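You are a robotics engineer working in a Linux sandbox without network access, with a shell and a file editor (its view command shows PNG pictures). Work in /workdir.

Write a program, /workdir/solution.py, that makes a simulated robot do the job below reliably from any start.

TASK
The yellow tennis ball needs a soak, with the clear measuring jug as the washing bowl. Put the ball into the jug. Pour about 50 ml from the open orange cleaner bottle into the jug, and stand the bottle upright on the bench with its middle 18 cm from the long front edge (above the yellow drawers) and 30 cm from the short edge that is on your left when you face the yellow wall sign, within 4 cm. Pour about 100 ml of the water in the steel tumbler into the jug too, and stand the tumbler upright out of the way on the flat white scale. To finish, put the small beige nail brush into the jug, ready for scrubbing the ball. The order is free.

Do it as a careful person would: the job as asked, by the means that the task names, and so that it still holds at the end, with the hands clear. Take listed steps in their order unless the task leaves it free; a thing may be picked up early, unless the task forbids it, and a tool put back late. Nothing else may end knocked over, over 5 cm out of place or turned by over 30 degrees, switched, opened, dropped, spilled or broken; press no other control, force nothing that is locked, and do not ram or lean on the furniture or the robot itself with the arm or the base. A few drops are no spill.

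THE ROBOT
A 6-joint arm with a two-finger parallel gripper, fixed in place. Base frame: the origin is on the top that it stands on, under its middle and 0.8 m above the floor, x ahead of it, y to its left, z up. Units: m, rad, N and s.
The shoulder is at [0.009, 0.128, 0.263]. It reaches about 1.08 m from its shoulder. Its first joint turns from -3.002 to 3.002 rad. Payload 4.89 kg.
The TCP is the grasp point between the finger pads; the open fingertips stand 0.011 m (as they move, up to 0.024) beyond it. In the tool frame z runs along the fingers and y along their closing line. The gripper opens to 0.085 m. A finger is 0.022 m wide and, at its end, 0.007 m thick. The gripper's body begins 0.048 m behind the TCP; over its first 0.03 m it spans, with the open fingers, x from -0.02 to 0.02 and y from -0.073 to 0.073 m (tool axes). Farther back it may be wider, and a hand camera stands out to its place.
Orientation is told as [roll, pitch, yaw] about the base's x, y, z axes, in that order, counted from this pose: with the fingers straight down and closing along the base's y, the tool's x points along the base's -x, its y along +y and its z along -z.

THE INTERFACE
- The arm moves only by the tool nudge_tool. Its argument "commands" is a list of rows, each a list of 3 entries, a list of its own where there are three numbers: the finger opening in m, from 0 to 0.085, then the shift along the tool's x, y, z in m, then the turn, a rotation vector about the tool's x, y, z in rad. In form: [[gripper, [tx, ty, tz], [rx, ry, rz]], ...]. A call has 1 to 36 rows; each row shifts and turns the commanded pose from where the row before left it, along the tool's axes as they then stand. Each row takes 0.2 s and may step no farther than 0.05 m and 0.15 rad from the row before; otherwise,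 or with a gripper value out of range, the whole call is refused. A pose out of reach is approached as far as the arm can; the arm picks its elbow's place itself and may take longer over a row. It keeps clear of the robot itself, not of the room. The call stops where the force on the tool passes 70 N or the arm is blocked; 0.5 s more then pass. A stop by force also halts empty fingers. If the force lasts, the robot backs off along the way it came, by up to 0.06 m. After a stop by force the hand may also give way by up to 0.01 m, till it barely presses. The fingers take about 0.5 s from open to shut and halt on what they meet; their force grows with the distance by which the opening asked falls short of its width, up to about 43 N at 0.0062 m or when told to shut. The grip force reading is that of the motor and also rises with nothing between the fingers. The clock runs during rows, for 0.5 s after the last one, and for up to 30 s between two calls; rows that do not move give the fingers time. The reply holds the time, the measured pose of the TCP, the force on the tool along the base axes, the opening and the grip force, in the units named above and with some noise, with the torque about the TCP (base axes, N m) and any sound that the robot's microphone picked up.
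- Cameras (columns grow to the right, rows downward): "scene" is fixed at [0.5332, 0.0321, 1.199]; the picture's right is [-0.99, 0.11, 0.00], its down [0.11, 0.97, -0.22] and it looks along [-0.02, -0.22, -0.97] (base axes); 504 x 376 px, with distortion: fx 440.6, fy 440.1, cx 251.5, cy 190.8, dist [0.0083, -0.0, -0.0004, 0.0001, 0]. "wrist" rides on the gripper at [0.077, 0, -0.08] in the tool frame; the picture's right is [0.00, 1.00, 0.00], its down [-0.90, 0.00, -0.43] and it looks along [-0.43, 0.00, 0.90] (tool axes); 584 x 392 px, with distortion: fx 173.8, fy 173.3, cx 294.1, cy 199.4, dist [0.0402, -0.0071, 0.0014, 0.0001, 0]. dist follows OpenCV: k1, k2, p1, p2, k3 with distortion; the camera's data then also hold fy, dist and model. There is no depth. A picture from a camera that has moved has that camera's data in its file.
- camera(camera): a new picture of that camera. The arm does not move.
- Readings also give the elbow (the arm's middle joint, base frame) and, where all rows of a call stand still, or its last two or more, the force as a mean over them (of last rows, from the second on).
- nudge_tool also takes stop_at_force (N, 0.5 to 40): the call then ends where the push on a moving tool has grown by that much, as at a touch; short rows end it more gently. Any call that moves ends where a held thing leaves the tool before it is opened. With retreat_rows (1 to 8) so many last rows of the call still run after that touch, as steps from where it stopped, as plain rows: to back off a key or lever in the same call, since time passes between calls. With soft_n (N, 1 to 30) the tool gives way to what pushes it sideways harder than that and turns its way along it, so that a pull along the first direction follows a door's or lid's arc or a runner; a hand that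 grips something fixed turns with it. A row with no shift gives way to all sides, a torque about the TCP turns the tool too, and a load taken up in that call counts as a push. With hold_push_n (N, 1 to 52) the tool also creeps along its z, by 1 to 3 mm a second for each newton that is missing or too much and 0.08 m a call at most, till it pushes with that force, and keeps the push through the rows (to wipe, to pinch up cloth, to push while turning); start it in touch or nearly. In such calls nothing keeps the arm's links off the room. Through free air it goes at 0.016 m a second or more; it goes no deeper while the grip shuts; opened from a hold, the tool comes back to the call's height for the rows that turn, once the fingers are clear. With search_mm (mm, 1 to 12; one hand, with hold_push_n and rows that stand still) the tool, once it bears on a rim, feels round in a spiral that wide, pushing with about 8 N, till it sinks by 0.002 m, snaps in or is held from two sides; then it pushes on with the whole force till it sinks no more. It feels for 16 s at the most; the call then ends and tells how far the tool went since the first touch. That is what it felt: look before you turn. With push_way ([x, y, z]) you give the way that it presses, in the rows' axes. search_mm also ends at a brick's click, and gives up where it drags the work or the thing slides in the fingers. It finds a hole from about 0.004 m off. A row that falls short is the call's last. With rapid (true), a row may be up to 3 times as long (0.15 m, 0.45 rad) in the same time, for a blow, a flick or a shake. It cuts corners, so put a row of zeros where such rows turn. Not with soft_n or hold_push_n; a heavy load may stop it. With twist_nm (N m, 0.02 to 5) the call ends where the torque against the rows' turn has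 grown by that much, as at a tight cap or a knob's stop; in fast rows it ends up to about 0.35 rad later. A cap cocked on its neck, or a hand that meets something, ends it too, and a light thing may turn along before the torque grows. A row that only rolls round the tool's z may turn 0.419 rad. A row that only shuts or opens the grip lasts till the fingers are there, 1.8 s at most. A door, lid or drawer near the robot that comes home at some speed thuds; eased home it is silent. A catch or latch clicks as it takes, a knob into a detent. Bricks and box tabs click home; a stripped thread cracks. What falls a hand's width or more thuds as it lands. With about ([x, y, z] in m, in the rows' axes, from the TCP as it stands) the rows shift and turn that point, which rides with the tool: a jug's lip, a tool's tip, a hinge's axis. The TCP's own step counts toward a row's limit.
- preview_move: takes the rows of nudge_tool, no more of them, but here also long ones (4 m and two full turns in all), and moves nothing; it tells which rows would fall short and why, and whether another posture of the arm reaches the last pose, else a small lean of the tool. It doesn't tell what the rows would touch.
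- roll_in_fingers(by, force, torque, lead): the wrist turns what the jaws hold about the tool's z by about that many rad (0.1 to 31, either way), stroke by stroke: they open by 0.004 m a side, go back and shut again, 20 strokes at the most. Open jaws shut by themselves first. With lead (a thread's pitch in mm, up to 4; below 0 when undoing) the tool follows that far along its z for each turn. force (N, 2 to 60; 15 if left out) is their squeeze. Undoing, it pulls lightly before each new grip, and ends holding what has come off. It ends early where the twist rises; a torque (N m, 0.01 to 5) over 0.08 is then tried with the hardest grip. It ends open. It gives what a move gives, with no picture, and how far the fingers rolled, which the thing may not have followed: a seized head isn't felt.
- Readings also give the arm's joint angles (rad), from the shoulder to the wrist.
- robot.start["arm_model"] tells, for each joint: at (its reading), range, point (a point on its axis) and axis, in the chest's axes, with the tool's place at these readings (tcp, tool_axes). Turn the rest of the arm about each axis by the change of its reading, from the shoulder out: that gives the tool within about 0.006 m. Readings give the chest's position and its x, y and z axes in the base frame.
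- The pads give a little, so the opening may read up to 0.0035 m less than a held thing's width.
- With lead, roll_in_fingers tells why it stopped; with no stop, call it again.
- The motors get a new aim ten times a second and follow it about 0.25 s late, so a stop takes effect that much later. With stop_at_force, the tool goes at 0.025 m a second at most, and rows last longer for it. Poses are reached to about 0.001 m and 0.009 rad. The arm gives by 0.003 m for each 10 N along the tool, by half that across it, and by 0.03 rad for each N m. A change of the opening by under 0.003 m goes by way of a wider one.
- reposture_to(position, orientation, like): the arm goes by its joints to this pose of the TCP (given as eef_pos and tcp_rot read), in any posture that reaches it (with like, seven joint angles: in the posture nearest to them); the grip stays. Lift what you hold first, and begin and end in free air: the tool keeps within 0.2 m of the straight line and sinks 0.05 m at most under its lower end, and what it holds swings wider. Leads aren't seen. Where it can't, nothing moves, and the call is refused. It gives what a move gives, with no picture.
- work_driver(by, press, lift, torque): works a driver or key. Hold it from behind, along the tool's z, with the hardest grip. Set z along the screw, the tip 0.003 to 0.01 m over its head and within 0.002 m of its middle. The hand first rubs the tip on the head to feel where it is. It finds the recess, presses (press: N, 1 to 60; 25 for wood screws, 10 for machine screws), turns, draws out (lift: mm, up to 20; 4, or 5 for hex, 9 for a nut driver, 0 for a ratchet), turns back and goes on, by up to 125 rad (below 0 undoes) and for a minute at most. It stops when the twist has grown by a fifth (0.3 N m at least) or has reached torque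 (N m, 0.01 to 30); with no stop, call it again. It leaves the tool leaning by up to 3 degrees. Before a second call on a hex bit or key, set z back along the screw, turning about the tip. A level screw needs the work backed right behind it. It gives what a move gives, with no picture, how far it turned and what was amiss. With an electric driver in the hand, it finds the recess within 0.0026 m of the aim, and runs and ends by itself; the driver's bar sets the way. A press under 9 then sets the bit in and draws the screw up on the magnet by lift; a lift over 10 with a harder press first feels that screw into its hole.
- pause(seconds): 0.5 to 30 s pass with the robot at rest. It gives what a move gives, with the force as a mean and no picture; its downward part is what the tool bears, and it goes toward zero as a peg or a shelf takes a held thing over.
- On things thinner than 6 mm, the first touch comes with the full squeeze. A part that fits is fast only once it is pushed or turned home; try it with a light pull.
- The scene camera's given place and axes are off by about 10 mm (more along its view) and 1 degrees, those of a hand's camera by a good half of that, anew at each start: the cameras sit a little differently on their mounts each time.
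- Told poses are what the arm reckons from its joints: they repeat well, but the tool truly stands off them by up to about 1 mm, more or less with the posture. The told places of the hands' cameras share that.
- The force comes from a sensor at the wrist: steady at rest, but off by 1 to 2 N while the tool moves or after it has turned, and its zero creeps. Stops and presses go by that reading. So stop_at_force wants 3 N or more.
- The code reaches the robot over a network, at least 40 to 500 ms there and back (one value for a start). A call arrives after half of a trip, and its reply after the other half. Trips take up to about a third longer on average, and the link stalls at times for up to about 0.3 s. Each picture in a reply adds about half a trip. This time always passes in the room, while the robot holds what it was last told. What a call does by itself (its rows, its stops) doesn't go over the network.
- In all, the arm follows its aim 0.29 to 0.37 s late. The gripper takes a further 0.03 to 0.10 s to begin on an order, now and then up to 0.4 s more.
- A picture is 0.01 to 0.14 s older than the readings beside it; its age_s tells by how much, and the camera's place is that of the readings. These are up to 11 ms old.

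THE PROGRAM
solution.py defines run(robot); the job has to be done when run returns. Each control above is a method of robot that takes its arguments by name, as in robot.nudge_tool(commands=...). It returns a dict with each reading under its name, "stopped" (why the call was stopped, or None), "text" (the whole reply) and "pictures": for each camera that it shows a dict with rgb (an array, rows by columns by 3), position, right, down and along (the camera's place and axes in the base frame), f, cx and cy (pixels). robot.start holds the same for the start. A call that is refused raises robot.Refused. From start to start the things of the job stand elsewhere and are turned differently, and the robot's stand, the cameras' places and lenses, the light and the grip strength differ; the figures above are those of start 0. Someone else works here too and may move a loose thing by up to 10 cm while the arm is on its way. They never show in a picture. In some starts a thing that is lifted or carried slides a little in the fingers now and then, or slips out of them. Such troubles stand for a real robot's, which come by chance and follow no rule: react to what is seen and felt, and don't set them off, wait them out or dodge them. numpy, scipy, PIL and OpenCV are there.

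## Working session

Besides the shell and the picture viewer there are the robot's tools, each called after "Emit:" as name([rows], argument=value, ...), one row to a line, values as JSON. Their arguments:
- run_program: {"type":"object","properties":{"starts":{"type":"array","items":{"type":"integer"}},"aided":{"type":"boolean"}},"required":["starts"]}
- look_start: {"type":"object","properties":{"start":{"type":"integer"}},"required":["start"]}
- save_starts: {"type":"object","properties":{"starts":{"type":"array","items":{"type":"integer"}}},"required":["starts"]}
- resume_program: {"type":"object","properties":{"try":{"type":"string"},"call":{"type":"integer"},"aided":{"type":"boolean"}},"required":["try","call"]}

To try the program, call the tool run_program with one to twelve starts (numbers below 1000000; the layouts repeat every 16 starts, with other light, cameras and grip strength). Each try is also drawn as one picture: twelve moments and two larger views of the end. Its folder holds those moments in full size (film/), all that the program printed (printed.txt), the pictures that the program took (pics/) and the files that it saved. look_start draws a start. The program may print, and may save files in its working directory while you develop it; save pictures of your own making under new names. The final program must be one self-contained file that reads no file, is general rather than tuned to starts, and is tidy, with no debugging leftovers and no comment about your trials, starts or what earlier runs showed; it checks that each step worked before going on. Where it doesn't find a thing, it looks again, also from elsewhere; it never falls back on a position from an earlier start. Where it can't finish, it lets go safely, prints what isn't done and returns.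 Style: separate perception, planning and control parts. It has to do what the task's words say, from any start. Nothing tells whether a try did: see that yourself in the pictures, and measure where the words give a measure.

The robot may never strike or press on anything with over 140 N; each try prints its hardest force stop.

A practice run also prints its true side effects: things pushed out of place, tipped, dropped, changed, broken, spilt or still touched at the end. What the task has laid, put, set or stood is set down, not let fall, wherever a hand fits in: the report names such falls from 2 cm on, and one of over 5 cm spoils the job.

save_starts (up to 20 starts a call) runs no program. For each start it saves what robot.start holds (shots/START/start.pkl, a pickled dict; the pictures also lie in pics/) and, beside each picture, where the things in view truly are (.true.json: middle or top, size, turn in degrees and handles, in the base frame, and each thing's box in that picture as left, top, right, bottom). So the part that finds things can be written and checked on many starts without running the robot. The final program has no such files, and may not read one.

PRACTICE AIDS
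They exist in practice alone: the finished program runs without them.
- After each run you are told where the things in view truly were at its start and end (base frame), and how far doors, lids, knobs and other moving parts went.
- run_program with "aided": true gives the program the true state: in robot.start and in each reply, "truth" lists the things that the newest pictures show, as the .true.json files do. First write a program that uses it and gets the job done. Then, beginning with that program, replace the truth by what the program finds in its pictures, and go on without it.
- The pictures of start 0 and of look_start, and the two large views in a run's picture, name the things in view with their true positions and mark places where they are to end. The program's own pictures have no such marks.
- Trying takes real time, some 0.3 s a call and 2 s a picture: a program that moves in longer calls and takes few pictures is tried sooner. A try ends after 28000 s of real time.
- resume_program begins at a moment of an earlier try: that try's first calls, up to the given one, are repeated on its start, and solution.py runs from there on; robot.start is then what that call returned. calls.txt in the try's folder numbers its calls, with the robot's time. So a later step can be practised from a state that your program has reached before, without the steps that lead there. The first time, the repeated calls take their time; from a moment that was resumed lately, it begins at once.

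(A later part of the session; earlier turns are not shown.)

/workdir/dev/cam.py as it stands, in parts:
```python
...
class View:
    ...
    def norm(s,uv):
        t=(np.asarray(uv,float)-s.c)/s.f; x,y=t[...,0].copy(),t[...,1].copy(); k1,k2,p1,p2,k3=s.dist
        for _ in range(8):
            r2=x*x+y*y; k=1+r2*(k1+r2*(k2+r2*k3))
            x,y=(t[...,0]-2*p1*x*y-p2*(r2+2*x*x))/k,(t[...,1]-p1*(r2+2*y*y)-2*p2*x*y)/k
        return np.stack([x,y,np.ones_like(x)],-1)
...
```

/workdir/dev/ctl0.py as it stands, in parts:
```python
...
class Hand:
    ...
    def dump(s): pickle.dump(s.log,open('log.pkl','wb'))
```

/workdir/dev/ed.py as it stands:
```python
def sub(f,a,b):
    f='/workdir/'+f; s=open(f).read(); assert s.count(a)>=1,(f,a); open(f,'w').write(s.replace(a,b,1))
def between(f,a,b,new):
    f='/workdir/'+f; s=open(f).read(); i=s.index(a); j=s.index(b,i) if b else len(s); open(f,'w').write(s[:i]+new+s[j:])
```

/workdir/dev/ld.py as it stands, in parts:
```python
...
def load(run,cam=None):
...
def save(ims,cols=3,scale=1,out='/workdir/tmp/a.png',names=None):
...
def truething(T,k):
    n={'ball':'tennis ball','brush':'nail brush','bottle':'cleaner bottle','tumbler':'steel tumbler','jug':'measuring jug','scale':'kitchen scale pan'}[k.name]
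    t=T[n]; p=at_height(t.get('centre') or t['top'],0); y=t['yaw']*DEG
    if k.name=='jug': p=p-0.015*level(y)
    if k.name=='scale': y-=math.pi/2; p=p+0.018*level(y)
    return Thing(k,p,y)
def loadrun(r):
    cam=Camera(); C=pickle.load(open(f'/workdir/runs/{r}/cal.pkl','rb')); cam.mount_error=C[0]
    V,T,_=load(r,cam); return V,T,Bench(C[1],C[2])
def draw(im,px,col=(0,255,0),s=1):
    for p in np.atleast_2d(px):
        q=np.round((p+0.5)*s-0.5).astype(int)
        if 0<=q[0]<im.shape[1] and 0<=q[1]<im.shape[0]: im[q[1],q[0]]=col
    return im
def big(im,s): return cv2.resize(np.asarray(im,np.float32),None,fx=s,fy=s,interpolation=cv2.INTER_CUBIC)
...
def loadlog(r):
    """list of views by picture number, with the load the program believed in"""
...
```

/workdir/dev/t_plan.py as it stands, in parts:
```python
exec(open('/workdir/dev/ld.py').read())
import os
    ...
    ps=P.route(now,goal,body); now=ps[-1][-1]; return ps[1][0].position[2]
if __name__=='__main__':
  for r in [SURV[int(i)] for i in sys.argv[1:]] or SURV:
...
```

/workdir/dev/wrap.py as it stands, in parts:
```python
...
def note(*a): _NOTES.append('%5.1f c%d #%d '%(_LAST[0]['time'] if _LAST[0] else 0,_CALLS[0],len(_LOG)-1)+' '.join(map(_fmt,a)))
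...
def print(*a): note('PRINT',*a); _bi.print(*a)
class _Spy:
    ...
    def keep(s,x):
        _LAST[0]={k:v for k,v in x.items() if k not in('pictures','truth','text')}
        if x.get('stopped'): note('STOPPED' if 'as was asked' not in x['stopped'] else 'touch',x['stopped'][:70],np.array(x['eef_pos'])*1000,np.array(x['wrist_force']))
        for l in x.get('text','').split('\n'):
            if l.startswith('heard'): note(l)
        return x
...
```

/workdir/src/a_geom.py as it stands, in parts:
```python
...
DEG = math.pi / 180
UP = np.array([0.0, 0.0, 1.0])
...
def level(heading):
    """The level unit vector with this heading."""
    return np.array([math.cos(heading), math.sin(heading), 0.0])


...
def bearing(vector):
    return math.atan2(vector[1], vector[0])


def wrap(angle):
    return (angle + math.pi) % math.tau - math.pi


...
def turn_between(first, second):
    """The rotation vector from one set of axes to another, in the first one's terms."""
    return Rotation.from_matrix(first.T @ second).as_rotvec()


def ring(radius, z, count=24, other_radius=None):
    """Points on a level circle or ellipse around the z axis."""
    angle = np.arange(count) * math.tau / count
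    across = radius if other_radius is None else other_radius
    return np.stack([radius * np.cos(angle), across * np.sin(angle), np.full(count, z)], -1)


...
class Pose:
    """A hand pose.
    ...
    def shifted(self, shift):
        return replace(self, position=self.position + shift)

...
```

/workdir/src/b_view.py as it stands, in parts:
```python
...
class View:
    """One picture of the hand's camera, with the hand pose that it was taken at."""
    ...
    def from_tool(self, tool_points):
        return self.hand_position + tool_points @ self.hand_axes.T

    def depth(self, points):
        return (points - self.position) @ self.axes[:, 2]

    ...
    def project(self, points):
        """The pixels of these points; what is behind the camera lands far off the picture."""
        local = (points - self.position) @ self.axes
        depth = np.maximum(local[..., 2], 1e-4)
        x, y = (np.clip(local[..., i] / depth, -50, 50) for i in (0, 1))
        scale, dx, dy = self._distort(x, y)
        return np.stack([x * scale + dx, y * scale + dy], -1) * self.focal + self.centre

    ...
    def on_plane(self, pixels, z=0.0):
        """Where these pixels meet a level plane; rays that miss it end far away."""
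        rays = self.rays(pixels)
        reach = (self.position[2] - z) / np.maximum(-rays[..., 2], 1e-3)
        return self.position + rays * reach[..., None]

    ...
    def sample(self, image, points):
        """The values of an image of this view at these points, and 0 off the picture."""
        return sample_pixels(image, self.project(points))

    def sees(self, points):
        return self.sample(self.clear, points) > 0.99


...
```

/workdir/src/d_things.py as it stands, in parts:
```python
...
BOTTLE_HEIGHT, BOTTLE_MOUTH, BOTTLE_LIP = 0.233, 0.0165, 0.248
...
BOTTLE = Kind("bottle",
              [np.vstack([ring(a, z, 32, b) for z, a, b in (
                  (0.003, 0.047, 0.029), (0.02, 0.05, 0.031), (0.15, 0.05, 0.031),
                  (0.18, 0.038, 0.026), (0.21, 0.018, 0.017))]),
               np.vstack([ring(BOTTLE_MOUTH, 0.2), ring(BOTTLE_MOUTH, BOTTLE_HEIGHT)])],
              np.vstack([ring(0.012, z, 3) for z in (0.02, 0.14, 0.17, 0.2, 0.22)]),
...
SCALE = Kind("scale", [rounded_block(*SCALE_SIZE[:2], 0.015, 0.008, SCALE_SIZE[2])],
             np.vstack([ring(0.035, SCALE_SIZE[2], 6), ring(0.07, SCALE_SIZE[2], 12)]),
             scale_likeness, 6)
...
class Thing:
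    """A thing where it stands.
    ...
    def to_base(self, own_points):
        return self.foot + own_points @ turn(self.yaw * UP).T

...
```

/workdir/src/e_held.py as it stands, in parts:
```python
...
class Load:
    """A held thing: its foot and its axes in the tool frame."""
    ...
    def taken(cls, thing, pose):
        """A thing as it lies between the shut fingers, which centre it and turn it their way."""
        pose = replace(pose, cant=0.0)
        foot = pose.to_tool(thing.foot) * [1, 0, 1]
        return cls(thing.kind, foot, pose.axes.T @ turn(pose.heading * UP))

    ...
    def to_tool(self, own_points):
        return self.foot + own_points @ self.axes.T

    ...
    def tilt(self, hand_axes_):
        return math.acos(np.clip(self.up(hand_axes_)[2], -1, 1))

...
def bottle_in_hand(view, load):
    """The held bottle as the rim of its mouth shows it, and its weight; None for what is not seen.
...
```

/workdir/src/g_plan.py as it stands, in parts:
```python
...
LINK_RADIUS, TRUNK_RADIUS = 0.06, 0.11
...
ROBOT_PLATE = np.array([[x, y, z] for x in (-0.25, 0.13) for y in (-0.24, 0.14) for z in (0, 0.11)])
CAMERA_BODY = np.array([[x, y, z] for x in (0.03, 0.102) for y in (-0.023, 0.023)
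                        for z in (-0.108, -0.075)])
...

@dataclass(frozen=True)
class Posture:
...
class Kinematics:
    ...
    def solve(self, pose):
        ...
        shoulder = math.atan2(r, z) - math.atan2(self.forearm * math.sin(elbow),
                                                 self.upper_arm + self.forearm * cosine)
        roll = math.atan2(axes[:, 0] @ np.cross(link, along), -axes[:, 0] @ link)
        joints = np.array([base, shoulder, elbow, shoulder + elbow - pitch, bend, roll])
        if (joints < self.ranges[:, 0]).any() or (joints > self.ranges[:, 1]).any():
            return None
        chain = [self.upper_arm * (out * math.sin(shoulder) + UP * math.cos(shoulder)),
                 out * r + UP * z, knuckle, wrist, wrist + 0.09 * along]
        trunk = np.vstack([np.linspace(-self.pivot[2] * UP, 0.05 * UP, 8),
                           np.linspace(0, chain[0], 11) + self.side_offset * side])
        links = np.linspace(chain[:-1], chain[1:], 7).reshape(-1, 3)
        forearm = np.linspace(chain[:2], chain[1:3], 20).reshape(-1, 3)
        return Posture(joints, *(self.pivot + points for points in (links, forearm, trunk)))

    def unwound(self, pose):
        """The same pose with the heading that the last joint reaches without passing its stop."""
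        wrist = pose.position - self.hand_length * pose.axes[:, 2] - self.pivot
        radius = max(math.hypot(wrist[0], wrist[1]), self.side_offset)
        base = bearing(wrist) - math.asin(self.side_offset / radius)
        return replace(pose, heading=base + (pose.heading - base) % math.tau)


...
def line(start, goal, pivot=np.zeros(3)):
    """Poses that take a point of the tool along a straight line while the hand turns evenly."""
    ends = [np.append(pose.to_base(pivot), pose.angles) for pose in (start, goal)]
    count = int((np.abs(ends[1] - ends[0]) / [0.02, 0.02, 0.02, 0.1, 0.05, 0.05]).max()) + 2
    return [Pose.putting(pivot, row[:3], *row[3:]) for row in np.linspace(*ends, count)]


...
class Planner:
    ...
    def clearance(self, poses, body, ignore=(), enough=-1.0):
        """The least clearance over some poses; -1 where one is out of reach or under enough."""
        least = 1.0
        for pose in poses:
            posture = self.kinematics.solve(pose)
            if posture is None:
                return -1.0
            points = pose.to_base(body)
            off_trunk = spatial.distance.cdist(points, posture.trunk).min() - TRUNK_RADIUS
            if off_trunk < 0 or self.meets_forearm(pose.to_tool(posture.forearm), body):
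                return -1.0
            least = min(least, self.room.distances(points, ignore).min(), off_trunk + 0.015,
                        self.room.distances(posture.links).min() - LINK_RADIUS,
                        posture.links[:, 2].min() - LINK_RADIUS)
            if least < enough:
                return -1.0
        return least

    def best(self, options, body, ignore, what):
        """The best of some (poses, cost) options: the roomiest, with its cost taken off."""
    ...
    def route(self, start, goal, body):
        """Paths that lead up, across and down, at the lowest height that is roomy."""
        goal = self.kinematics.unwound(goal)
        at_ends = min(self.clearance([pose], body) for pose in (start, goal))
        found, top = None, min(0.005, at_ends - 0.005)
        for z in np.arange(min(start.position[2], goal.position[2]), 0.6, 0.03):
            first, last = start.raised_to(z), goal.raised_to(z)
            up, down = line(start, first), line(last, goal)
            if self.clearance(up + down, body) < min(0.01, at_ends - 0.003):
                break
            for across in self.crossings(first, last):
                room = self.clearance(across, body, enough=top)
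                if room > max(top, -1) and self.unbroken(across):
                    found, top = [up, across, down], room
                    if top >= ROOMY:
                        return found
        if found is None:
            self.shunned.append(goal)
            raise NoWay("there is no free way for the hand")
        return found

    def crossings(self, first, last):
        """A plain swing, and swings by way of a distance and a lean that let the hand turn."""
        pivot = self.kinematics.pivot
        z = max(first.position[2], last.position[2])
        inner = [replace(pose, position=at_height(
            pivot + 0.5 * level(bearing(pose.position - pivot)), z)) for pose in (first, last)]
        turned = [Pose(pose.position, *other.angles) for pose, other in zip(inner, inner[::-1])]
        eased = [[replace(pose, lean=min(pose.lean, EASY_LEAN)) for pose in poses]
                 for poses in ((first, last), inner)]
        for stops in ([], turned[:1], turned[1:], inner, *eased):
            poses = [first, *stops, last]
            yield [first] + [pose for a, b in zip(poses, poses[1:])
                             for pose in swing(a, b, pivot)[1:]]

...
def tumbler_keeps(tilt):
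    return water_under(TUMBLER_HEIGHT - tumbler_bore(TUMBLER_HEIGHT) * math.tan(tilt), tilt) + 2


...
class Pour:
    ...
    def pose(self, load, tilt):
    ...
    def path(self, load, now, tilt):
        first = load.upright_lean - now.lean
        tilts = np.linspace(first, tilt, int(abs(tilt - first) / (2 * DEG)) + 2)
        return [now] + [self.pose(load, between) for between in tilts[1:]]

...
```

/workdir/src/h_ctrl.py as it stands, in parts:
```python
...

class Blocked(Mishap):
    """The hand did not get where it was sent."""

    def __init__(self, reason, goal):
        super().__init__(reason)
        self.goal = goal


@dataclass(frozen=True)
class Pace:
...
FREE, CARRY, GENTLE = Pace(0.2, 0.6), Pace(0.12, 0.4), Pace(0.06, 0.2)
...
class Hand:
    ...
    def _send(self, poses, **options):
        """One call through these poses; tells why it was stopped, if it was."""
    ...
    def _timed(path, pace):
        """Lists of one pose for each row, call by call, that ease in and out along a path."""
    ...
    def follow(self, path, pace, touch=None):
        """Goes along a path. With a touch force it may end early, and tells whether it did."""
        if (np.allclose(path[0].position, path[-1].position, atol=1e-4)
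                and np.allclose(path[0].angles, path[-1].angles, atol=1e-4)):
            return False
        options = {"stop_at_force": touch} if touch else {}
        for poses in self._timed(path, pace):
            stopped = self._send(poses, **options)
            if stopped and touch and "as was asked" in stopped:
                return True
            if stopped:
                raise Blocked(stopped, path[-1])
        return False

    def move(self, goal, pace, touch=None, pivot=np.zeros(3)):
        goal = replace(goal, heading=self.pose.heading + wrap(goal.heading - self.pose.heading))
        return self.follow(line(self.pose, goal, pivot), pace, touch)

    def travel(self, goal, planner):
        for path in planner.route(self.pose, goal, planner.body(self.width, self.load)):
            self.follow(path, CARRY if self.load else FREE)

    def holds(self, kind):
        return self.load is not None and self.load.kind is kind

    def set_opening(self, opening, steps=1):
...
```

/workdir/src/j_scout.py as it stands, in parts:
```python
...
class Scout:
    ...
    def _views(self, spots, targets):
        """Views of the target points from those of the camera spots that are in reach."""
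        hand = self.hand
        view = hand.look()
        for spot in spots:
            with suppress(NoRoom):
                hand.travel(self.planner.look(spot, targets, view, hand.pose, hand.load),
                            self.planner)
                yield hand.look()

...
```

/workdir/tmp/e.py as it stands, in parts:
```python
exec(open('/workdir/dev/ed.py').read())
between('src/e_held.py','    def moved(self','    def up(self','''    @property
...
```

View /workdir/tmp/a.png

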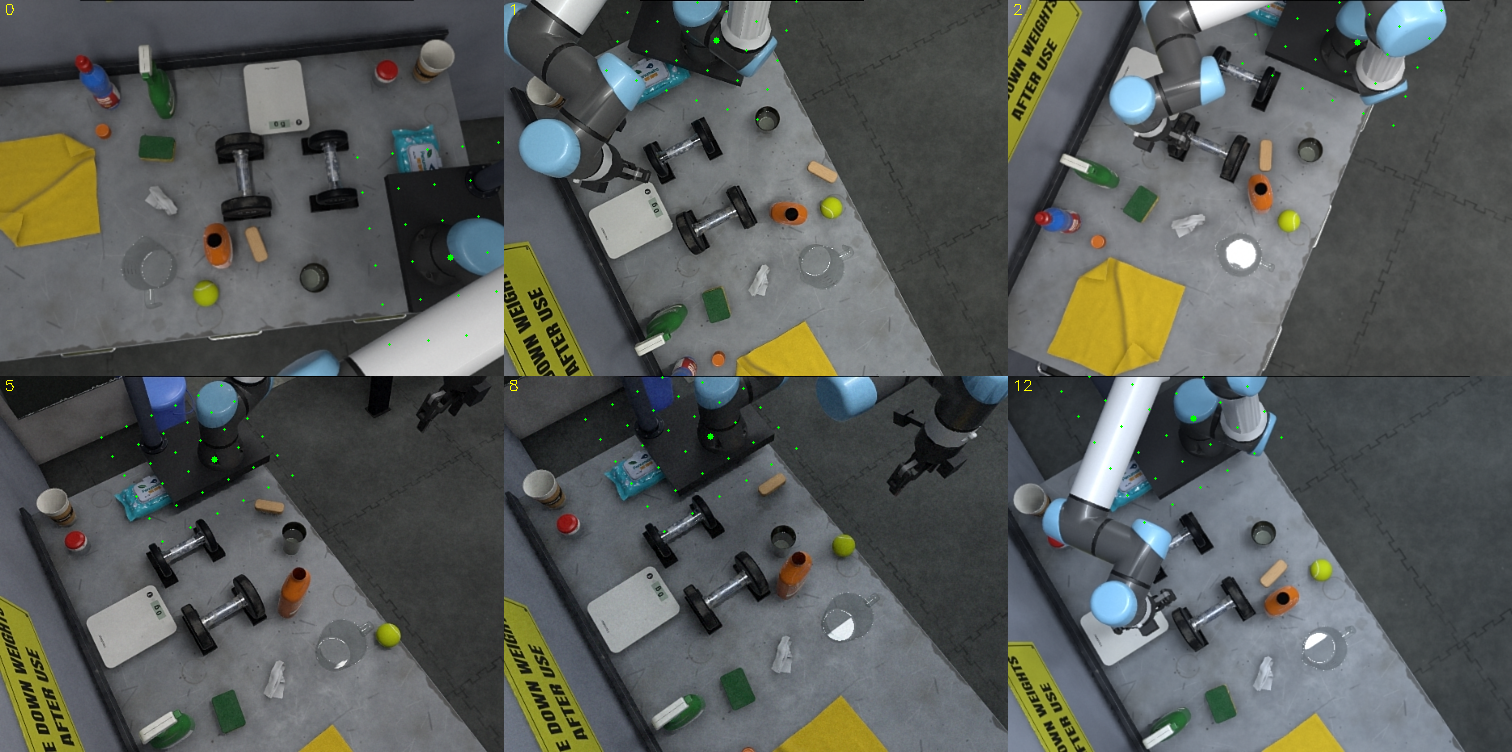

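```bash
cd /workdir && python3 - <<'E'
exec(open('dev/ed.py').read())
sub('src/g_plan.py',"CAMERA_BODY =","MAST, MAST_GUARD = np.array([-0.115, -0.175]), 0.11  # the mast that stands on the robot's plate\nCAMERA_BODY =")
between('src/g_plan.py',"        trunk = np.vstack([np.linspace(-self.pivot[2]","    def unwound",'''        upper_arm = np.linspace(0, chain[0], 11) + self.side_offset * side
        links = np.linspace(chain[:-1], chain[1:], 7).reshape(-1, 3)
        moving = np.vstack([upper_arm, np.linspace(upper_arm[-1], chain[0], 5), links])
        if np.linalg.norm((self.pivot + moving)[:, :2] - MAST, axis=1).min() < MAST_GUARD:
            return None
        forearm = np.linspace(chain[:2], chain[1:3], 20).reshape(-1, 3)
        trunk = np.vstack([np.linspace(-self.pivot[2] * UP, 0.05 * UP, 8), upper_arm])
        return Posture(joints, *(self.pivot + points for points in (links, forearm, trunk)))

''')
sub('src/g_plan.py',"""                        posture.links[:, 2].min() - LINK_RADIUS)
""","""                        posture.links[:, 2].min() - LINK_RADIUS, 0.15 * posture.joints[2] - 0.045)
""")
sub('src/g_plan.py','''        """The least clearance over some poses; -1 where one is out of reach or under enough."""''','''        """The least clearance over some poses; -1 where one is out of reach or under enough.

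        A nearly stretched elbow counts as little clearance.
        """''')
sub('src/g_plan.py','''        goal = self.kinematics.unwound(goal)
        at_ends''','''        if self.clearance([start], body) == -1:
            better = self.escape(start, body)
            return [line(start, better)] + self.route(better, goal, body)
        goal = self.kinematics.unwound(goal)
        at_ends''')
sub('src/g_plan.py','''    def crossings(''','''    def escape(self, start, body):
        """A pose well in reach that is near to one at the edge of it."""
        outward = level(bearing(start.position - self.kinematics.pivot))
        options = [([replace(start.shifted(way * outward + rise * UP), lean=start.lean + lean,
                             heading=start.heading + spin)],
                    0.3 * (abs(way) + rise) + 0.05 * (abs(lean) + abs(spin)))
                   for way, rise, lean, spin in product((0, -0.03, 0.03, -0.08, 0.08), (0, 0.04),
                                                        (0, -0.15, 0.15), (0, -0.2, 0.2))]
        return self.best(options, body, (), "move on")[0]

    def crossings(''')
between('src/h_ctrl.py',"class Blocked(","@dataclass",'''class Blocked(Mishap):
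    """The hand did not get where it was sent."""

    def __init__(self, reason, goal):
        super().__init__(reason)
        self.goal = goal


''')
sub('src/h_ctrl.py','''            if stopped:
                raise Blocked(stopped, path[-1])
        return False
''','''            if stopped:
                self._retrace(path)
                raise Blocked(stopped, path[-1])
        return False

    def _retrace(self, path):
        """Goes back to the start of a path that the hand has got stuck on."""
        reached = np.argmin([np.linalg.norm(pose.position - self.position) + 0.1 * np.linalg.norm(
            turn_between(pose.axes, self.axes)) for pose in path])
        here = replace(self.pose, heading=path[reached].heading
                       + wrap(self.pose.heading - path[reached].heading))
        for poses in self._timed([here] + path[:max(reached, 1)][::-1], GENTLE):
            if self._send(poses):
                break
''')
sub('src/j_scout.py',"            with suppress(NoRoom):\n                hand.travel","            with suppress(NoRoom, Blocked):\n                hand.travel")
sub('dev/wrap.py',"            if l.startswith('heard'): note(l)","            if l.startswith(('heard','out of reach')): note(l)")
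E
cat > dev/disp.py <<'E'
exec(open('/workdir/dev/ld.py').read())
# rectified scale displays: the last picture that shows it, and all pictures tagged 'weigh'
ims=[];names=[]
for r in sys.argv[1:]:
    V,b=loadlog(r); C=pickle.load(open(f'/workdir/runs/{r}/cal.pkl','rb'))
    if len(C)>3: sc=Thing(SCALE,*C[3])
    else: sc=truething([v.truth for v in V if 'kitchen scale pan' in v.truth][-1],SCALE)
    y,x=np.meshgrid(np.arange(-.05,.05,.0007),np.arange(.065,.11,.0007)); P=sc.to_base(np.dstack([x,y,0*x+.018]))
    ok=[k for k,v in enumerate(V) if v.sees(P).mean()>.97 and v.depth(P).mean()<.55 and v.position[2]>.2]
    for k in [k for k in ok if V[k].tag=='weigh']+ok[-1:]:
        im=V[k].sample(V[k].rgb,P); ims.append(np.pad(im*200/np.percentile(im,90),((18,0),(0,4),(0,0)))); names.append('%s %s'%(r.replace('_start','/'),'bot' if V[k].tag=='weigh' else k))
save(ims,8,names=names)
E
python3 dev/disp.py 022_start{13,8,3,10,15,6} 019_start{2,5,8,13}; OMP_NUM_THREADS=1 python3 dev/t_plan.py | cut -c1-180
```

```text
t0 |bo 270 58 0 3 c33 p270 0.34 s 60 c47 0.34 |tu  80 35 0 0 c45 p 80 0.27 s-40 c38 0.36 |ba  20 30 0 0 c40 r 20 0.21 |br 105  0 0 20 c36 r110 0.23 3s
t1 |bo 102 58 0 3 c26 p100 0.34 s340 c21 0.34 |tu 320 35 0 0 c45 p320 0.25 s300 c40 0.27 |ba 230  0 0 0 c41 r230 0.21 |br 259  0 0 0 c45 r260 0.20 2s
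t2 |bo 215 58 0 3 c24 p230 0.34 s 70 c59 0.34 |tu  80 35 0 0 c43 p 80 0.27 s220 c32 0.30 |ba 200  0 0 0 c43 r200 0.21 |br 200 15 24 20 c13 r200 0.21 3s
t3 |bo 192 58 0 3 c16 p250 0.34 s 60 c43 0.34 |tu 150 35 0 0 c49 p130 0.27 s-20 c21 0.27 |ba  20  0 0 0 c43 r 20 0.21 |br   6  0 -24 0 c-2 r 20 0.24 3s
t4 |bo 197 58 0 3 c21 p260 0.34 s 60 c50 0.34 |tu 240 35 0 0 c40 p240 0.27 s240 c41 0.27 |ba 240  0 0 0 c46 r240 0.21 |br 308  0 -24 0 c56 r310 0.21 2s
t5 |bo 298 58 0 3 c41 p300 0.34 s 60 c46 0.34 |tu  70 35 0 0 c47 p 70 0.27 s230 c42 0.30 |ba 270 45 0 0 c40 r270 0.21 |br 227 30 0 0 c51 r230 0.20 2s
t6 |bo 211 58 0 3 c24 p260 0.34 s 60 c44 0.34 |tu 230 35 0 0 c40 p230 0.27 s200 c23 0.27 |ba 200  0 0 0 c41 r200 0.21 |br 207  0 0 0 c52 r210 0.20 3s
t7 |bo 183 58 0 3 c24 p250 0.34 s 60 c46 0.34 |tu 110 35 0 0 c45 p110 0.27 s230 c42 0.30 |ba 210  0 0 0 c43 r210 0.21 |br 125  0 0 0 c49 r130 0.20 2s
t8 |bo 106 58 0 3 c 0 p110 0.34 s 70 c59 0.34 |tu 210 35 0 0 c40 p210 0.27 s230 c42 0.27 |ba 230  0 0 0 c50 r230 0.21 |br 272 45 -12 0 c45 r270 0.20 2s
t9 |bo  90 58 0 3 c40 p 90 0.34 s 60 c49 0.34 |tu 160 35 0 0 c49 p120 0.27 s230 c42 0.27 |ba 230  0 0 0 c44 r230 0.21 |br 217  0 0 0 c52 r220 0.20 2s
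10 |bo 270 58 0 3 c33 p270 0.34 s 70 c56 0.34 |tu 100 35 0 0 c49 p100 0.27 s-30 c22 0.27 |ba 120  0 0 0 c41 r120 0.21 |br  94  0 -12 20 c36 r 90 0.23 3s
11 |bo 104 58 0 3 c12 p100 0.34 s 60 c43 0.34 |tu  90 35 0 0 c49 p 90 0.27 s230 c42 0.27 |ba 210  0 0 0 c42 r210 0.21 |br 174  0 0 0 c40 r170 0.20 2s
13 |bo 270 58 0 3 c21 p270 0.34 s 60 c46 0.34 |tu 230 35 0 0 c 8 p230 0.27 s230 c42 0.27 |ba 230  0 0 0 c41 r230 0.21 |br 227  0 0 0 c52 r230 0.20 2s
14 |bo 270 58 0 3 c33 p270 0.34 s 70 c56 0.34 |tu 240 35 0 0 c43 p240 0.27 s240 c41 0.30 |ba  10  0 0 0 c24 r 20 0.21 |br  45  0 0 0 c44 r 40 0.20 2s
15 |bo 235 58 0 3 c20 p230 0.34 s 70 c42 0.34 |tu 230 35 0 0 c42 p230 0.27 s260 c40 0.30 |ba 260  0 0 0 c46 r260 0.21 |br 246 45 -12 0 c44 r250 0.20 2s
```

View /workdir/tmp/a.png

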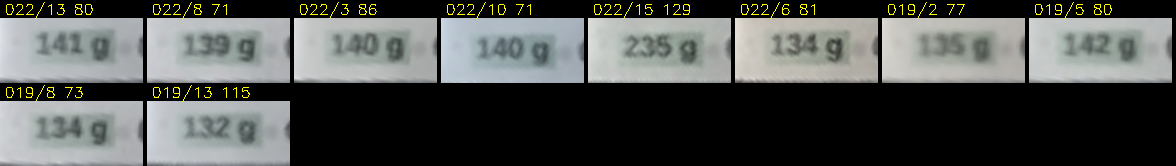

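```bash
cd /workdir && sed -i 's/math.tan(tilt), tilt) + 2$/math.tan(tilt), tilt) + 4/' src/g_plan.py && cat > dev/t_g7.py <<'E'
exec(open('/workdir/dev/ld.py').read())
L0=Load.taken(Thing(BOTTLE,np.array([0,0,0.])),Pose(np.array([0,0,.148]),0,58*DEG))
W={'018_start0':[386,360,322,263],'018_start10':[386,339,293,236],'018_start3':[386,373,360,316]}
D=[]
def add(n,w,v,L):
    if 79<L.tilt(v.hand_axes)/DEG<87.5:
        D.append((n,w,L.foot,L.axes,dict(v.__dict__,camera=None,clear=None,load=None,truth=None,rgb=v.rgb.astype(np.uint8))))
for run,w in W.items():
    V,T,b=loadrun(run); L=L0
    for c in range(3):
        for ab,ts in (('a',(80,84,86)),('b',(86,84,80))):
            for t in ts:
                v=V[f'c{c}{ab}{t}']; L,x=bottle_in_hand(v,L)
                if ab+str(t)!='b86': add(run[4:]+f' c{c}{ab}',w[c+(ab=='b')],v,L)
for r in (0,2,3,7):
    V,T,b=loadrun('015_start%d'%r); L=L0
    for k in ('60','70','78','82','85','87'):
        v=V['bottle'+k]; L,x=bottle_in_hand(v,L); add('015_%d a'%r,386,v,L)
for r in ['019_start2','019_start5','019_start13']+['022_start%d'%i for i in (13,8,12,3,10,15,6)]:
    V,b=loadlog(r); L=None; n=0; was=False
    for v in V:
        if not(v.load and v.load.kind is BOTTLE): L=None; continue
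        M,x=bottle_in_hand(v,L or L0); L=M or L or L0; t=L.tilt(v.hand_axes)/DEG
        if t>87.5: n+=not was; was=True; continue
        if not was: add(r+' %d'%n,386 if n==0 else 0,v,L)
        was=False
pickle.dump(D,open('/workdir/tmp/tong.pkl','wb')); print(len(D))
E
python3 dev/t_g7.py; cat > dev/t_g8.py <<'E'
exec(open('/workdir/dev/ld.py').read())
def data():
    for n,w,f,a,d in pickle.load(open('/workdir/tmp/tong.pkl','rb')):
        v=View.__new__(View); v.__dict__=d; v.rgb=v.rgb.astype(np.float32); yield n,w,Load(BOTTLE,f,a),v
def contour(v,L):
    r,g,b=cv2.split(cv2.GaussianBlur(big(v.rgb,2),(0,0),1.6)); m=np.zeros(r.shape,np.uint8)
    cv2.fillConvexPoly(m,((v.project(v.from_tool(L.to_tool(ring(BOTTLE_MOUTH-.001,BOTTLE_HEIGHT,60))))+.5)*2).astype(np.int32),1)
    blue=((b>r)&(m>0)).astype(np.uint8); blue=ndimage.binary_opening(blue,iterations=2).astype(np.uint8)
    cs,_=cv2.findContours(blue,cv2.RETR_EXTERNAL,cv2.CHAIN_APPROX_NONE)
    if not cs: return None
    c=max(cs,key=len)[:,0]; inner=ndimage.binary_erosion(m,iterations=4); c=c[inner[c[:,1],c[:,0]]]
    return (c+.5)/2-.5
if __name__=='__main__':
    im=np.zeros((700,1400,3),np.uint8)
    for n,w,L,v in data():
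        if not w: continue
        c=contour(v,L)
        if c is None or len(c)<20: continue
        t=L.tilt(v.hand_axes)/DEG; p=t-84; o=(28+(323-19.3*p-w)/(17.4-.3*p))/1000; tip=np.array([o,0,.2473-o/.541])
        z=v.from_tool(L.to_tool(tip))[2]; P=((v.on_plane(c,z)-v.hand_position)@v.hand_axes-L.foot)@L.axes
        a=.541*(.2473-P[:,2]); col=(255,80,80) if L.upright_lean<55*DEG else (80,255,80)
        draw(im,np.column_stack([350+P[:,1]*1e4,(0.225-P[:,2])*7e3]),col)
        b=np.abs(P[:,1])/np.sqrt(np.clip(1-(P[:,0]/np.minimum(a,.049))**2,1e-3,1)); k=np.abs(P[:,1])>.008
        draw(im,np.column_stack([750+b*1.5e4,(0.225-P[:,2])*7e3])[k],col)
    for b in (0,.01,.02,.03,.04): im[:,int(750+b*1.5e4)]=90
    for z in np.arange(.13,.225,.01): im[int((.225-z)*7e3)]=np.maximum(im[int((.225-z)*7e3)],60); cv2.putText(im,'%.2f'%z,(0,int((.225-z)*7e3)),0,.4,(255,255,0))
    save([im],1)
E
python3 dev/t_g8.py
```

```text
113
```

View /workdir/tmp/a.png

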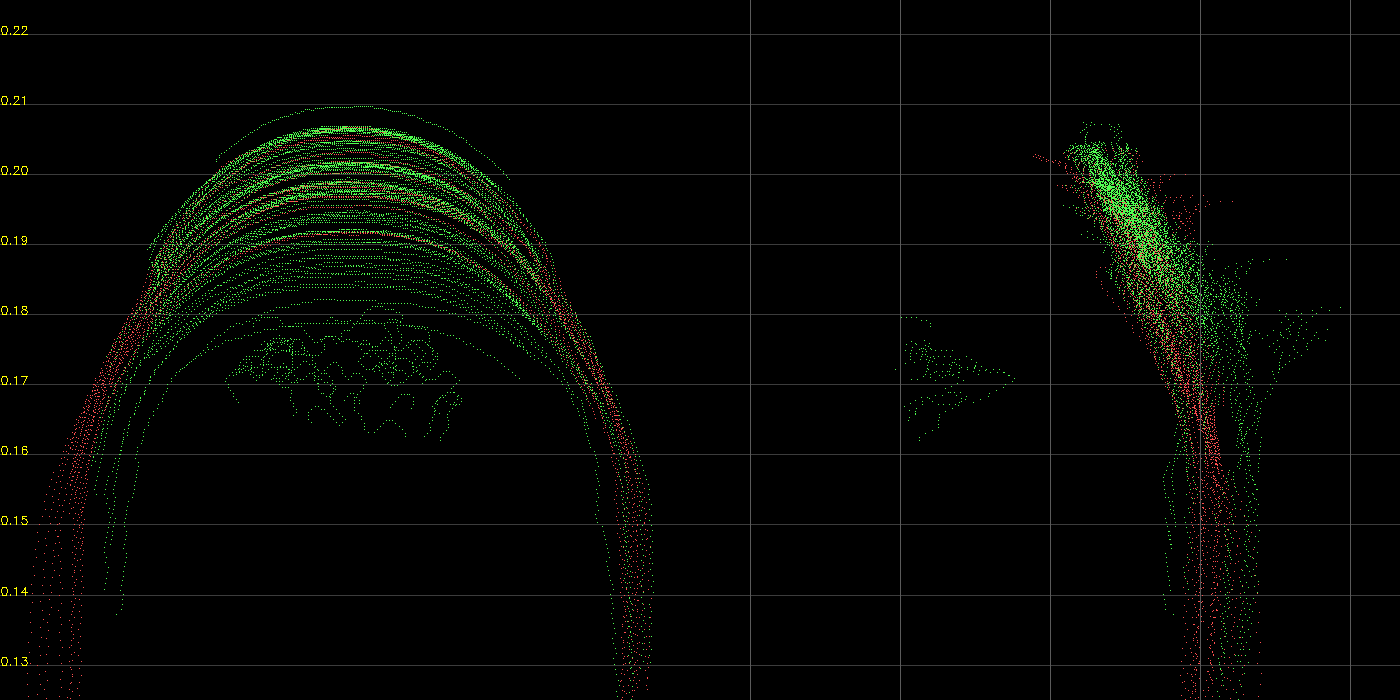

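```bash
cd /workdir && wc -l src/*.py && cat build.sh && cat dev/wrap.py && cat src/k_job.py
```

```text
  135 src/a_geom.py
  133 src/b_view.py
  185 src/c_bench.py
  307 src/d_things.py
  217 src/e_held.py
  444 src/g_plan.py
  150 src/h_ctrl.py
  154 src/j_scout.py
  287 src/k_job.py
 2012 total
#!/bin/sh
cd /workdir; cat src/[a-y]_*.py "$@" > solution.py; python3 -c "import ast;ast.parse(open('solution.py').read())"


import pickle as _pk, traceback as _tb, builtins as _bi, time as _tm
_LOG=[]; _NOTES=[]; _TAG=['']; _LAST=[None]; _CALLS=[0]; _TRUE={}
def _fmt(a):
    if isinstance(a,(float,np.floating)): return '%.3g'%a if abs(a)<100 else '%.0f'%a
    if isinstance(a,np.ndarray): return np.array2string(a,precision=1,suppress_small=True)
    return str(a)
def note(*a): _NOTES.append('%5.1f c%d #%d '%(_LAST[0]['time'] if _LAST[0] else 0,_CALLS[0],len(_LOG)-1)+' '.join(map(_fmt,a)))
def mark(t): _TAG[0]=t
def print(*a): note('PRINT',*a); _bi.print(*a)
class _Spy:
    def __init__(s,r):
        s.r=r; s.start=r.start; s.Refused=r.Refused; s.keep(r.start)
    def keep(s,x):
        _LAST[0]={k:v for k,v in x.items() if k not in('pictures','truth','text')}
        if x.get('stopped'): note('STOPPED' if 'as was asked' not in x['stopped'] else 'touch',x['stopped'][:70],np.array(x['eef_pos'])*1000,np.array(x['wrist_force']))
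        for l in x.get('text','').split('\n'):
            if l.startswith(('heard','out of reach')): note(l)
        return x
    def nudge_tool(s,**k): _CALLS[0]+=1; return s.keep(s.r.nudge_tool(**k))
    def pause(s,**k): _CALLS[0]+=1; return s.keep(s.r.pause(**k))
    def camera(s,camera):
        _CALLS[0]+=1; r=s.r.camera(camera=camera); _LOG.append((_TAG[0] or 'n%d'%len(_LOG),camera,dict(r,reading=_LAST[0],load=_JOB[0].hand.load and (_JOB[0].hand.load.kind.name,_JOB[0].hand.load.foot,_JOB[0].hand.load.axes)))); _TAG[0]=''; return r
_JOB=[]
def _after(cls,name,f):
    old=getattr(cls,name) if not isinstance(cls,dict) else cls[name]
    def new(*a,**k):
        r=old(*a,**k); f(r,*a,**k); return r
    if isinstance(cls,dict): cls[name]=new
    else: setattr(cls,name,new)
_after(Job,'__init__',lambda r,s,robot:_JOB.append(s))
_after(globals(),'find_thing',lambda t,k,c,cells:note('found',k.name,t.foot[:2]*1000,t.yaw/DEG,t.match,len(c)))
_after(globals(),'area_in_jug',lambda a,j,c,l,z:note('area',l.__name__,a*1e4))
_after(Finder,'refine',lambda t,s,t0:len(s.views)==1 and note('watch',t.kind.name,(t.foot-t0.foot)[:2]*1000,(t.yaw-t0.yaw)/DEG,t.match))
_after(Planner,'grasp',lambda r,s,t,now:note('grasp',t.kind.name,r[0].angles/DEG,(r[0].position-t.foot)*1000))
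_after(Planner,'set_down',lambda r,s,l,g,now,sup:note('set_down',r[0].angles/DEG,(r[0].to_base(l.foot)-g)*1000,'z',r[0].position[2]*1000))
_after(Job,'close_in',lambda r,s,*a:note('width',s.hand.width,s.hand.reading['grip_force']))
_after(Job,'let_run',lambda r,s,p,t:note('ran',p.heading/DEG,'aim %.2f got %.2f'%(t/DEG,s.hand.load.tilt(s.hand.axes)/DEG)))
def _tr(r,s,view=None):
    L=s.hand.load
    if L: note('track lean %.1f tilt %.1f'%(L.upright_lean/DEG,L.tilt(s.hand.axes)/DEG),-L.foot@L.axes*1000,r,'LOST' if L is _tr.last else '')
    _tr.last=L
_tr.last=None
_after(Job,'track',_tr)
_run=run
def run(robot):
    t0=_tm.process_time()
    try: _run(_Spy(robot))
    except Exception: note(_tb.format_exc()); _bi.print(_tb.format_exc()[-400:])
    finally:
        note('cpu',_tm.process_time()-t0)
        _pk.dump(_LOG,open('log.pkl','wb')); open('notes.txt','w').write('\n'.join(_NOTES)+'\n')
        j=_JOB[0]; b=j.scout.bench
        if b: _pk.dump((j.hand.camera.mount_error,b.corner,b.front),open('cal.pkl','wb'))


# ======================================================================================
# The job: its steps
# ======================================================================================

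BOTTLE_FROM_LEFT, BOTTLE_FROM_FRONT = 0.30, 0.18
NEAR_GOAL = 0.027
TRIES, NEW_GRIPS = 8, 3


class Sagged(Mishap):
    """A vessel lies in the fingers so that it can't be gauged."""


class Job:
    """Each step can begin again after a mishap, and returns once its result has been checked."""

    def __init__(self, robot):
        self.hand = Hand(robot, Kinematics(robot.start))
        self.scout = Scout(self.hand)
        self.full, self.left = {}, {}  # what each dose's vessel held at first, and holds now
        self.new_grips = Counter()

    @property
    def planner(self):
        return self.scout.planner

    # ---- taking and letting go ---------------------------------------------------------

    def take(self, kind):
        hand, grip = self.hand, GRIPS[kind]
        if hand.holds(kind):
            return
        self.put_back()
        grasp, approach = self.planner.grasp(self.scout.where(kind), hand.pose)
        hand.opening = grip.opening
        hand.travel(grasp.shifted(approach[0]), self.planner)
        try:
            self.close_in(kind, grasp, approach)
        except Mishap:
            hand.set_opening(grip.opening)
            hand.move(grasp.shifted(approach[0]), GENTLE)
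            raise
        hand.load = Load.taken(self.scout.things[kind], hand.pose)
        self.scout.room.forget(kind)
        hand.move(hand.pose.shifted(0.02 * UP), CREEP)
        hand.move(hand.pose.shifted((LIFT - 0.02) * UP), GENTLE)

    def close_in(self, kind, grasp, approach):
        """Goes in step by step, aiming anew by a picture at each, and shuts the fingers."""
        hand, grip, first = self.hand, GRIPS[kind], self.scout.things[kind]
        for shift in approach[1:] + [np.zeros(3)]:
            self.scout.watch(kind)
            thing = self.scout.things[kind]
            aim = replace(grasp, position=thing.to_base(first.to_own(grasp.position)),
                          heading=grasp.heading + thing.yaw - first.yaw)
            if hand.move(aim.shifted(shift), GENTLE, touch=7 if shift[2] < 0.05 else None):
                if np.linalg.norm(hand.position - aim.position) > 0.007:
                    self.scout.in_doubt.add(kind)
                    raise Mishap(f"the hand touched something on its way to the {kind.name}")
                hand.move(hand.pose.shifted(0.1 * approach[-1]), CREEP)
        hand.set_opening(grip.squeeze)
        if not grip.widths[0] < hand.width < grip.widths[1]:
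            self.scout.in_doubt.add(kind)
            raise Mishap(f"the fingers missed the {kind.name}")

    def track(self, view=None):
        """Sees how a held vessel lies in the fingers. Gives how much is in it, if that shows."""
        hand = self.hand
        for dose in (CLEANER, WATER):
            if hand.holds(dose.vessel):
                load, amount = dose.in_hand(view or hand.look(), hand.load)
                hand.load = load or hand.load
                return amount
        return None

    def set_down(self, goal, support=None):
        """Lowers the held thing until it is felt to stand, and lets go of it."""
        hand, kind = self.hand, self.hand.load.kind
        pose, clear = self.planner.set_down(hand.load, goal, hand.pose, support)
        place = pose.to_base(hand.load.foot)
        hand.travel(pose.shifted(LIFT * UP), self.planner)
        for height in (0.05, 0.018):
            self.track()
            pose = hand.load.standing(place, pose.heading)
            hand.move(pose.shifted(height * UP), GENTLE)
        for _ in range(3):
            touched = hand.move(pose.shifted(-0.015 * UP), FEEL, touch=3.5)
            if touched and hand.position[2] < pose.position[2] + 0.012:
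                break
        else:
            self.scout.in_doubt.update([support] if support else [])
            raise Blocked(f"the {kind.name} was not felt to stand", pose)
        hand.load = None
        hand.set_opening(GRIPS[kind].opening)
        self.scout.note(Thing(kind, place, pose.heading))
        hand.move(hand.pose.shifted(clear), GENTLE)

    def put_back(self):
        """Frees the hand by standing what it holds where that was taken from."""
        if self.hand.load:
            self.set_down(self.scout.things[self.hand.load.kind].foot, None)

    # ---- pouring -----------------------------------------------------------------------

    def tilt(self, pour, tilt, pace=GENTLE):
        self.hand.follow(pour.path(self.hand.load, self.hand.pose, tilt), pace)

    def check_grip(self, dose):
        if (self.hand.load.upright_lean < dose.least_lean * DEG
                and self.new_grips[dose] < NEW_GRIPS):
            self.new_grips[dose] += 1
            raise Sagged(f"the {dose.vessel.name} has sagged in the fingers")

    def gauge(self, pour, stops, before):
        """Tilts from stop to stop, and gives the amounts that the pictures there show."""
        amounts = []
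        for stop in stops:
            self.tilt(pour, stop * DEG)
            view = self.hand.look()
            amounts.append(self.track(view))
            if before:
                self.check_grip(pour.dose)
                if stop < 65 and self.scout.watch(JUG, view):
                    pour.jug = self.scout.things[JUG]
        return [amount for amount in amounts if amount is not None]

    def let_run(self, pour, tilt):
        """Keeps the vessel at a tilt, even if it sags in the grip, while the liquid runs out."""
        hand = self.hand
        self.tilt(pour, tilt - 8 * DEG)
        for _ in range(4):
            self.tilt(pour, tilt, CREEP)
            end = hand.reading["time"] + pour.dose.seconds
            while True:
                hand.wait(1.5)
                self.track()
                self.check_grip(pour.dose)
                if hand.load.tilt(hand.axes) < tilt - 0.4 * DEG:
                    break
                if hand.reading["time"] > end:
                    return

    def measure_out(self, pour):
        """Pours, gauges what is left, and tops up until the dose is out."""
        dose = pour.dose
        amounts = self.gauge(pour, dose.way_down, True)
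        if amounts:
            self.left[dose] = np.median(amounts)
            self.full.setdefault(dose, self.left[dose])
        if dose not in self.full:
            raise Sagged(f"the {dose.liquid} does not show in the {dose.vessel.name}")
        wanted = aim = self.full[dose] - dose.amount
        for _ in range(4):
            if self.left[dose] < wanted + dose.tolerance:
                return
            self.let_run(pour, dose.tilt_to_keep(aim))
            expected = self.left[dose] = dose.keeps(self.hand.load.tilt(self.hand.axes))
            self.left[dose] = np.median(self.gauge(pour, dose.way_back, False) + [expected])
            aim = expected - 0.8 * (self.left[dose] - wanted)
        raise Failure(f"too little {dose.liquid} runs out")

    # ---- the steps ---------------------------------------------------------------------

    def pour(self, dose):
        hand = self.hand
        self.scout.where(JUG)
        self.take(dose.vessel)
        self.track()
        pour = Pour.plan(self.planner, dose, hand.load, self.scout.where(JUG), hand.pose)
        hand.travel(pour.pose(hand.load, 0), self.planner)
        try:
            self.measure_out(pour)
        finally:
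            if hand.load:
                self.tilt(pour, 0)
        poured = self.full[dose] - self.left[dose]
        print(f"Poured about {poured:.0f} ml of {dose.liquid}.")
        if poured > dose.amount + 2 * dose.tolerance:
            raise Failure(f"too much {dose.liquid} ran out")

    def goal_of(self, kind):
        """Where a vessel is to stand, and the thing that it stands on."""
        if kind is BOTTLE:
            return self.scout.bench.point(BOTTLE_FROM_LEFT, BOTTLE_FROM_FRONT), None
        return self.scout.where(SCALE).to_base(SCALE_PAN), SCALE

    def at_goal(self, kind):
        return (not self.hand.holds(kind)
                and distance(self.scout.where(kind).foot, self.goal_of(kind)[0]) < NEAR_GOAL)

    def stand(self, kind):
        scout, support = self.scout, self.goal_of(kind)[1]
        if not self.at_goal(kind):
            self.take(kind)
            if support:
                scout.visit(support, 0.35)
            self.set_down(*self.goal_of(kind))
        view = scout.visit(kind, 0.45).view
        if support:
            scout.watch(support, view)
        if not self.at_goal(kind):
            raise Mishap(f"the {kind.name} stands off its place")

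    def see_cleaner(self):
        if not self.scout.shows_in_jug(cleaner_likeness, 0.005):
            raise Failure("no cleaner shows in the jug")

    def put_in_jug(self, kind):
        hand, scout = self.hand, self.scout
        if kind in scout.in_doubt and scout.shows_in_jug(kind.likeness, 0.06):
            return
        self.take(kind)
        pose = self.planner.release(hand.load, scout.where(JUG), hand.pose)
        hand.travel(pose.shifted(0.12 * UP), self.planner)
        for height in (0.05, 0.0):
            before = scout.things[JUG].foot
            scout.watch(JUG)
            pose = pose.shifted(scout.things[JUG].foot - before)
            if hand.move(pose.shifted(height * UP), GENTLE, touch=None if height else 4):
                break
        hand.load = None
        hand.set_opening(0.072 if kind is BALL else 0.048, 3)
        scout.lose(kind, pose.position)
        hand.move(pose.shifted(0.12 * UP), GENTLE)
        if not scout.shows_in_jug(kind.likeness, 0.06):
            raise Mishap(f"the {kind.name} does not show in the jug")

    # ---- the whole ---------------------------------------------------------------------

    def recover(self, mishap):
        """Gets the hand into free air again."""
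        hand = self.hand
        if isinstance(mishap, Slipped):
            hand.set_opening(GRIPS[mishap.kind].opening)
            self.scout.lose(mishap.kind, hand.position)
        if isinstance(mishap, Blocked) and self.planner:
            self.planner.shunned.append(mishap.goal)
        if isinstance(mishap, Sagged):
            self.put_back()
        if isinstance(mishap, (Slipped, Blocked)):
            hand.move(hand.pose.raised_to(0.3), GENTLE)
            hand.wait(2)

    def persist(self, step, *arguments):
        """Does a step, anew after each mishap. Gives the reason if it stays undone."""
        self.scout.false_alarms.clear()
        mishap = None
        for _ in range(TRIES):
            try:
                if mishap:
                    self.recover(mishap)
                step(*arguments)
                return None
            except Mishap as new_mishap:
                mishap = new_mishap
                print(f"Trying again, since {mishap}.")
            except Failure as failure:
                return failure
        return mishap

    def run(self):
        failure = self.persist(self.scout.survey)
        if failure:
            print(f"Nothing is done, since {failure}.")
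            return
        steps = (("pour the cleaner", self.pour, CLEANER),
                 ("stand the bottle", self.stand, BOTTLE),
                 ("see the cleaner in the jug", self.see_cleaner),
                 ("pour the water", self.pour, WATER),
                 ("stand the tumbler", self.stand, TUMBLER),
                 ("put the ball in", self.put_in_jug, BALL),
                 ("put the brush in", self.put_in_jug, BRUSH),
                 ("stand the bottle", self.stand, BOTTLE),
                 ("stand the tumbler", self.stand, TUMBLER),
                 ("free the hand", self.put_back))
        outcomes = {name: self.persist(*step) for name, *step in steps}
        for name, failure in outcomes.items():
            if failure:
                print(f"Not done: {name}, since {failure}.")
        if not any(outcomes.values()):
            print("The job is done.")


def run(robot):
    Job(robot).run()
```

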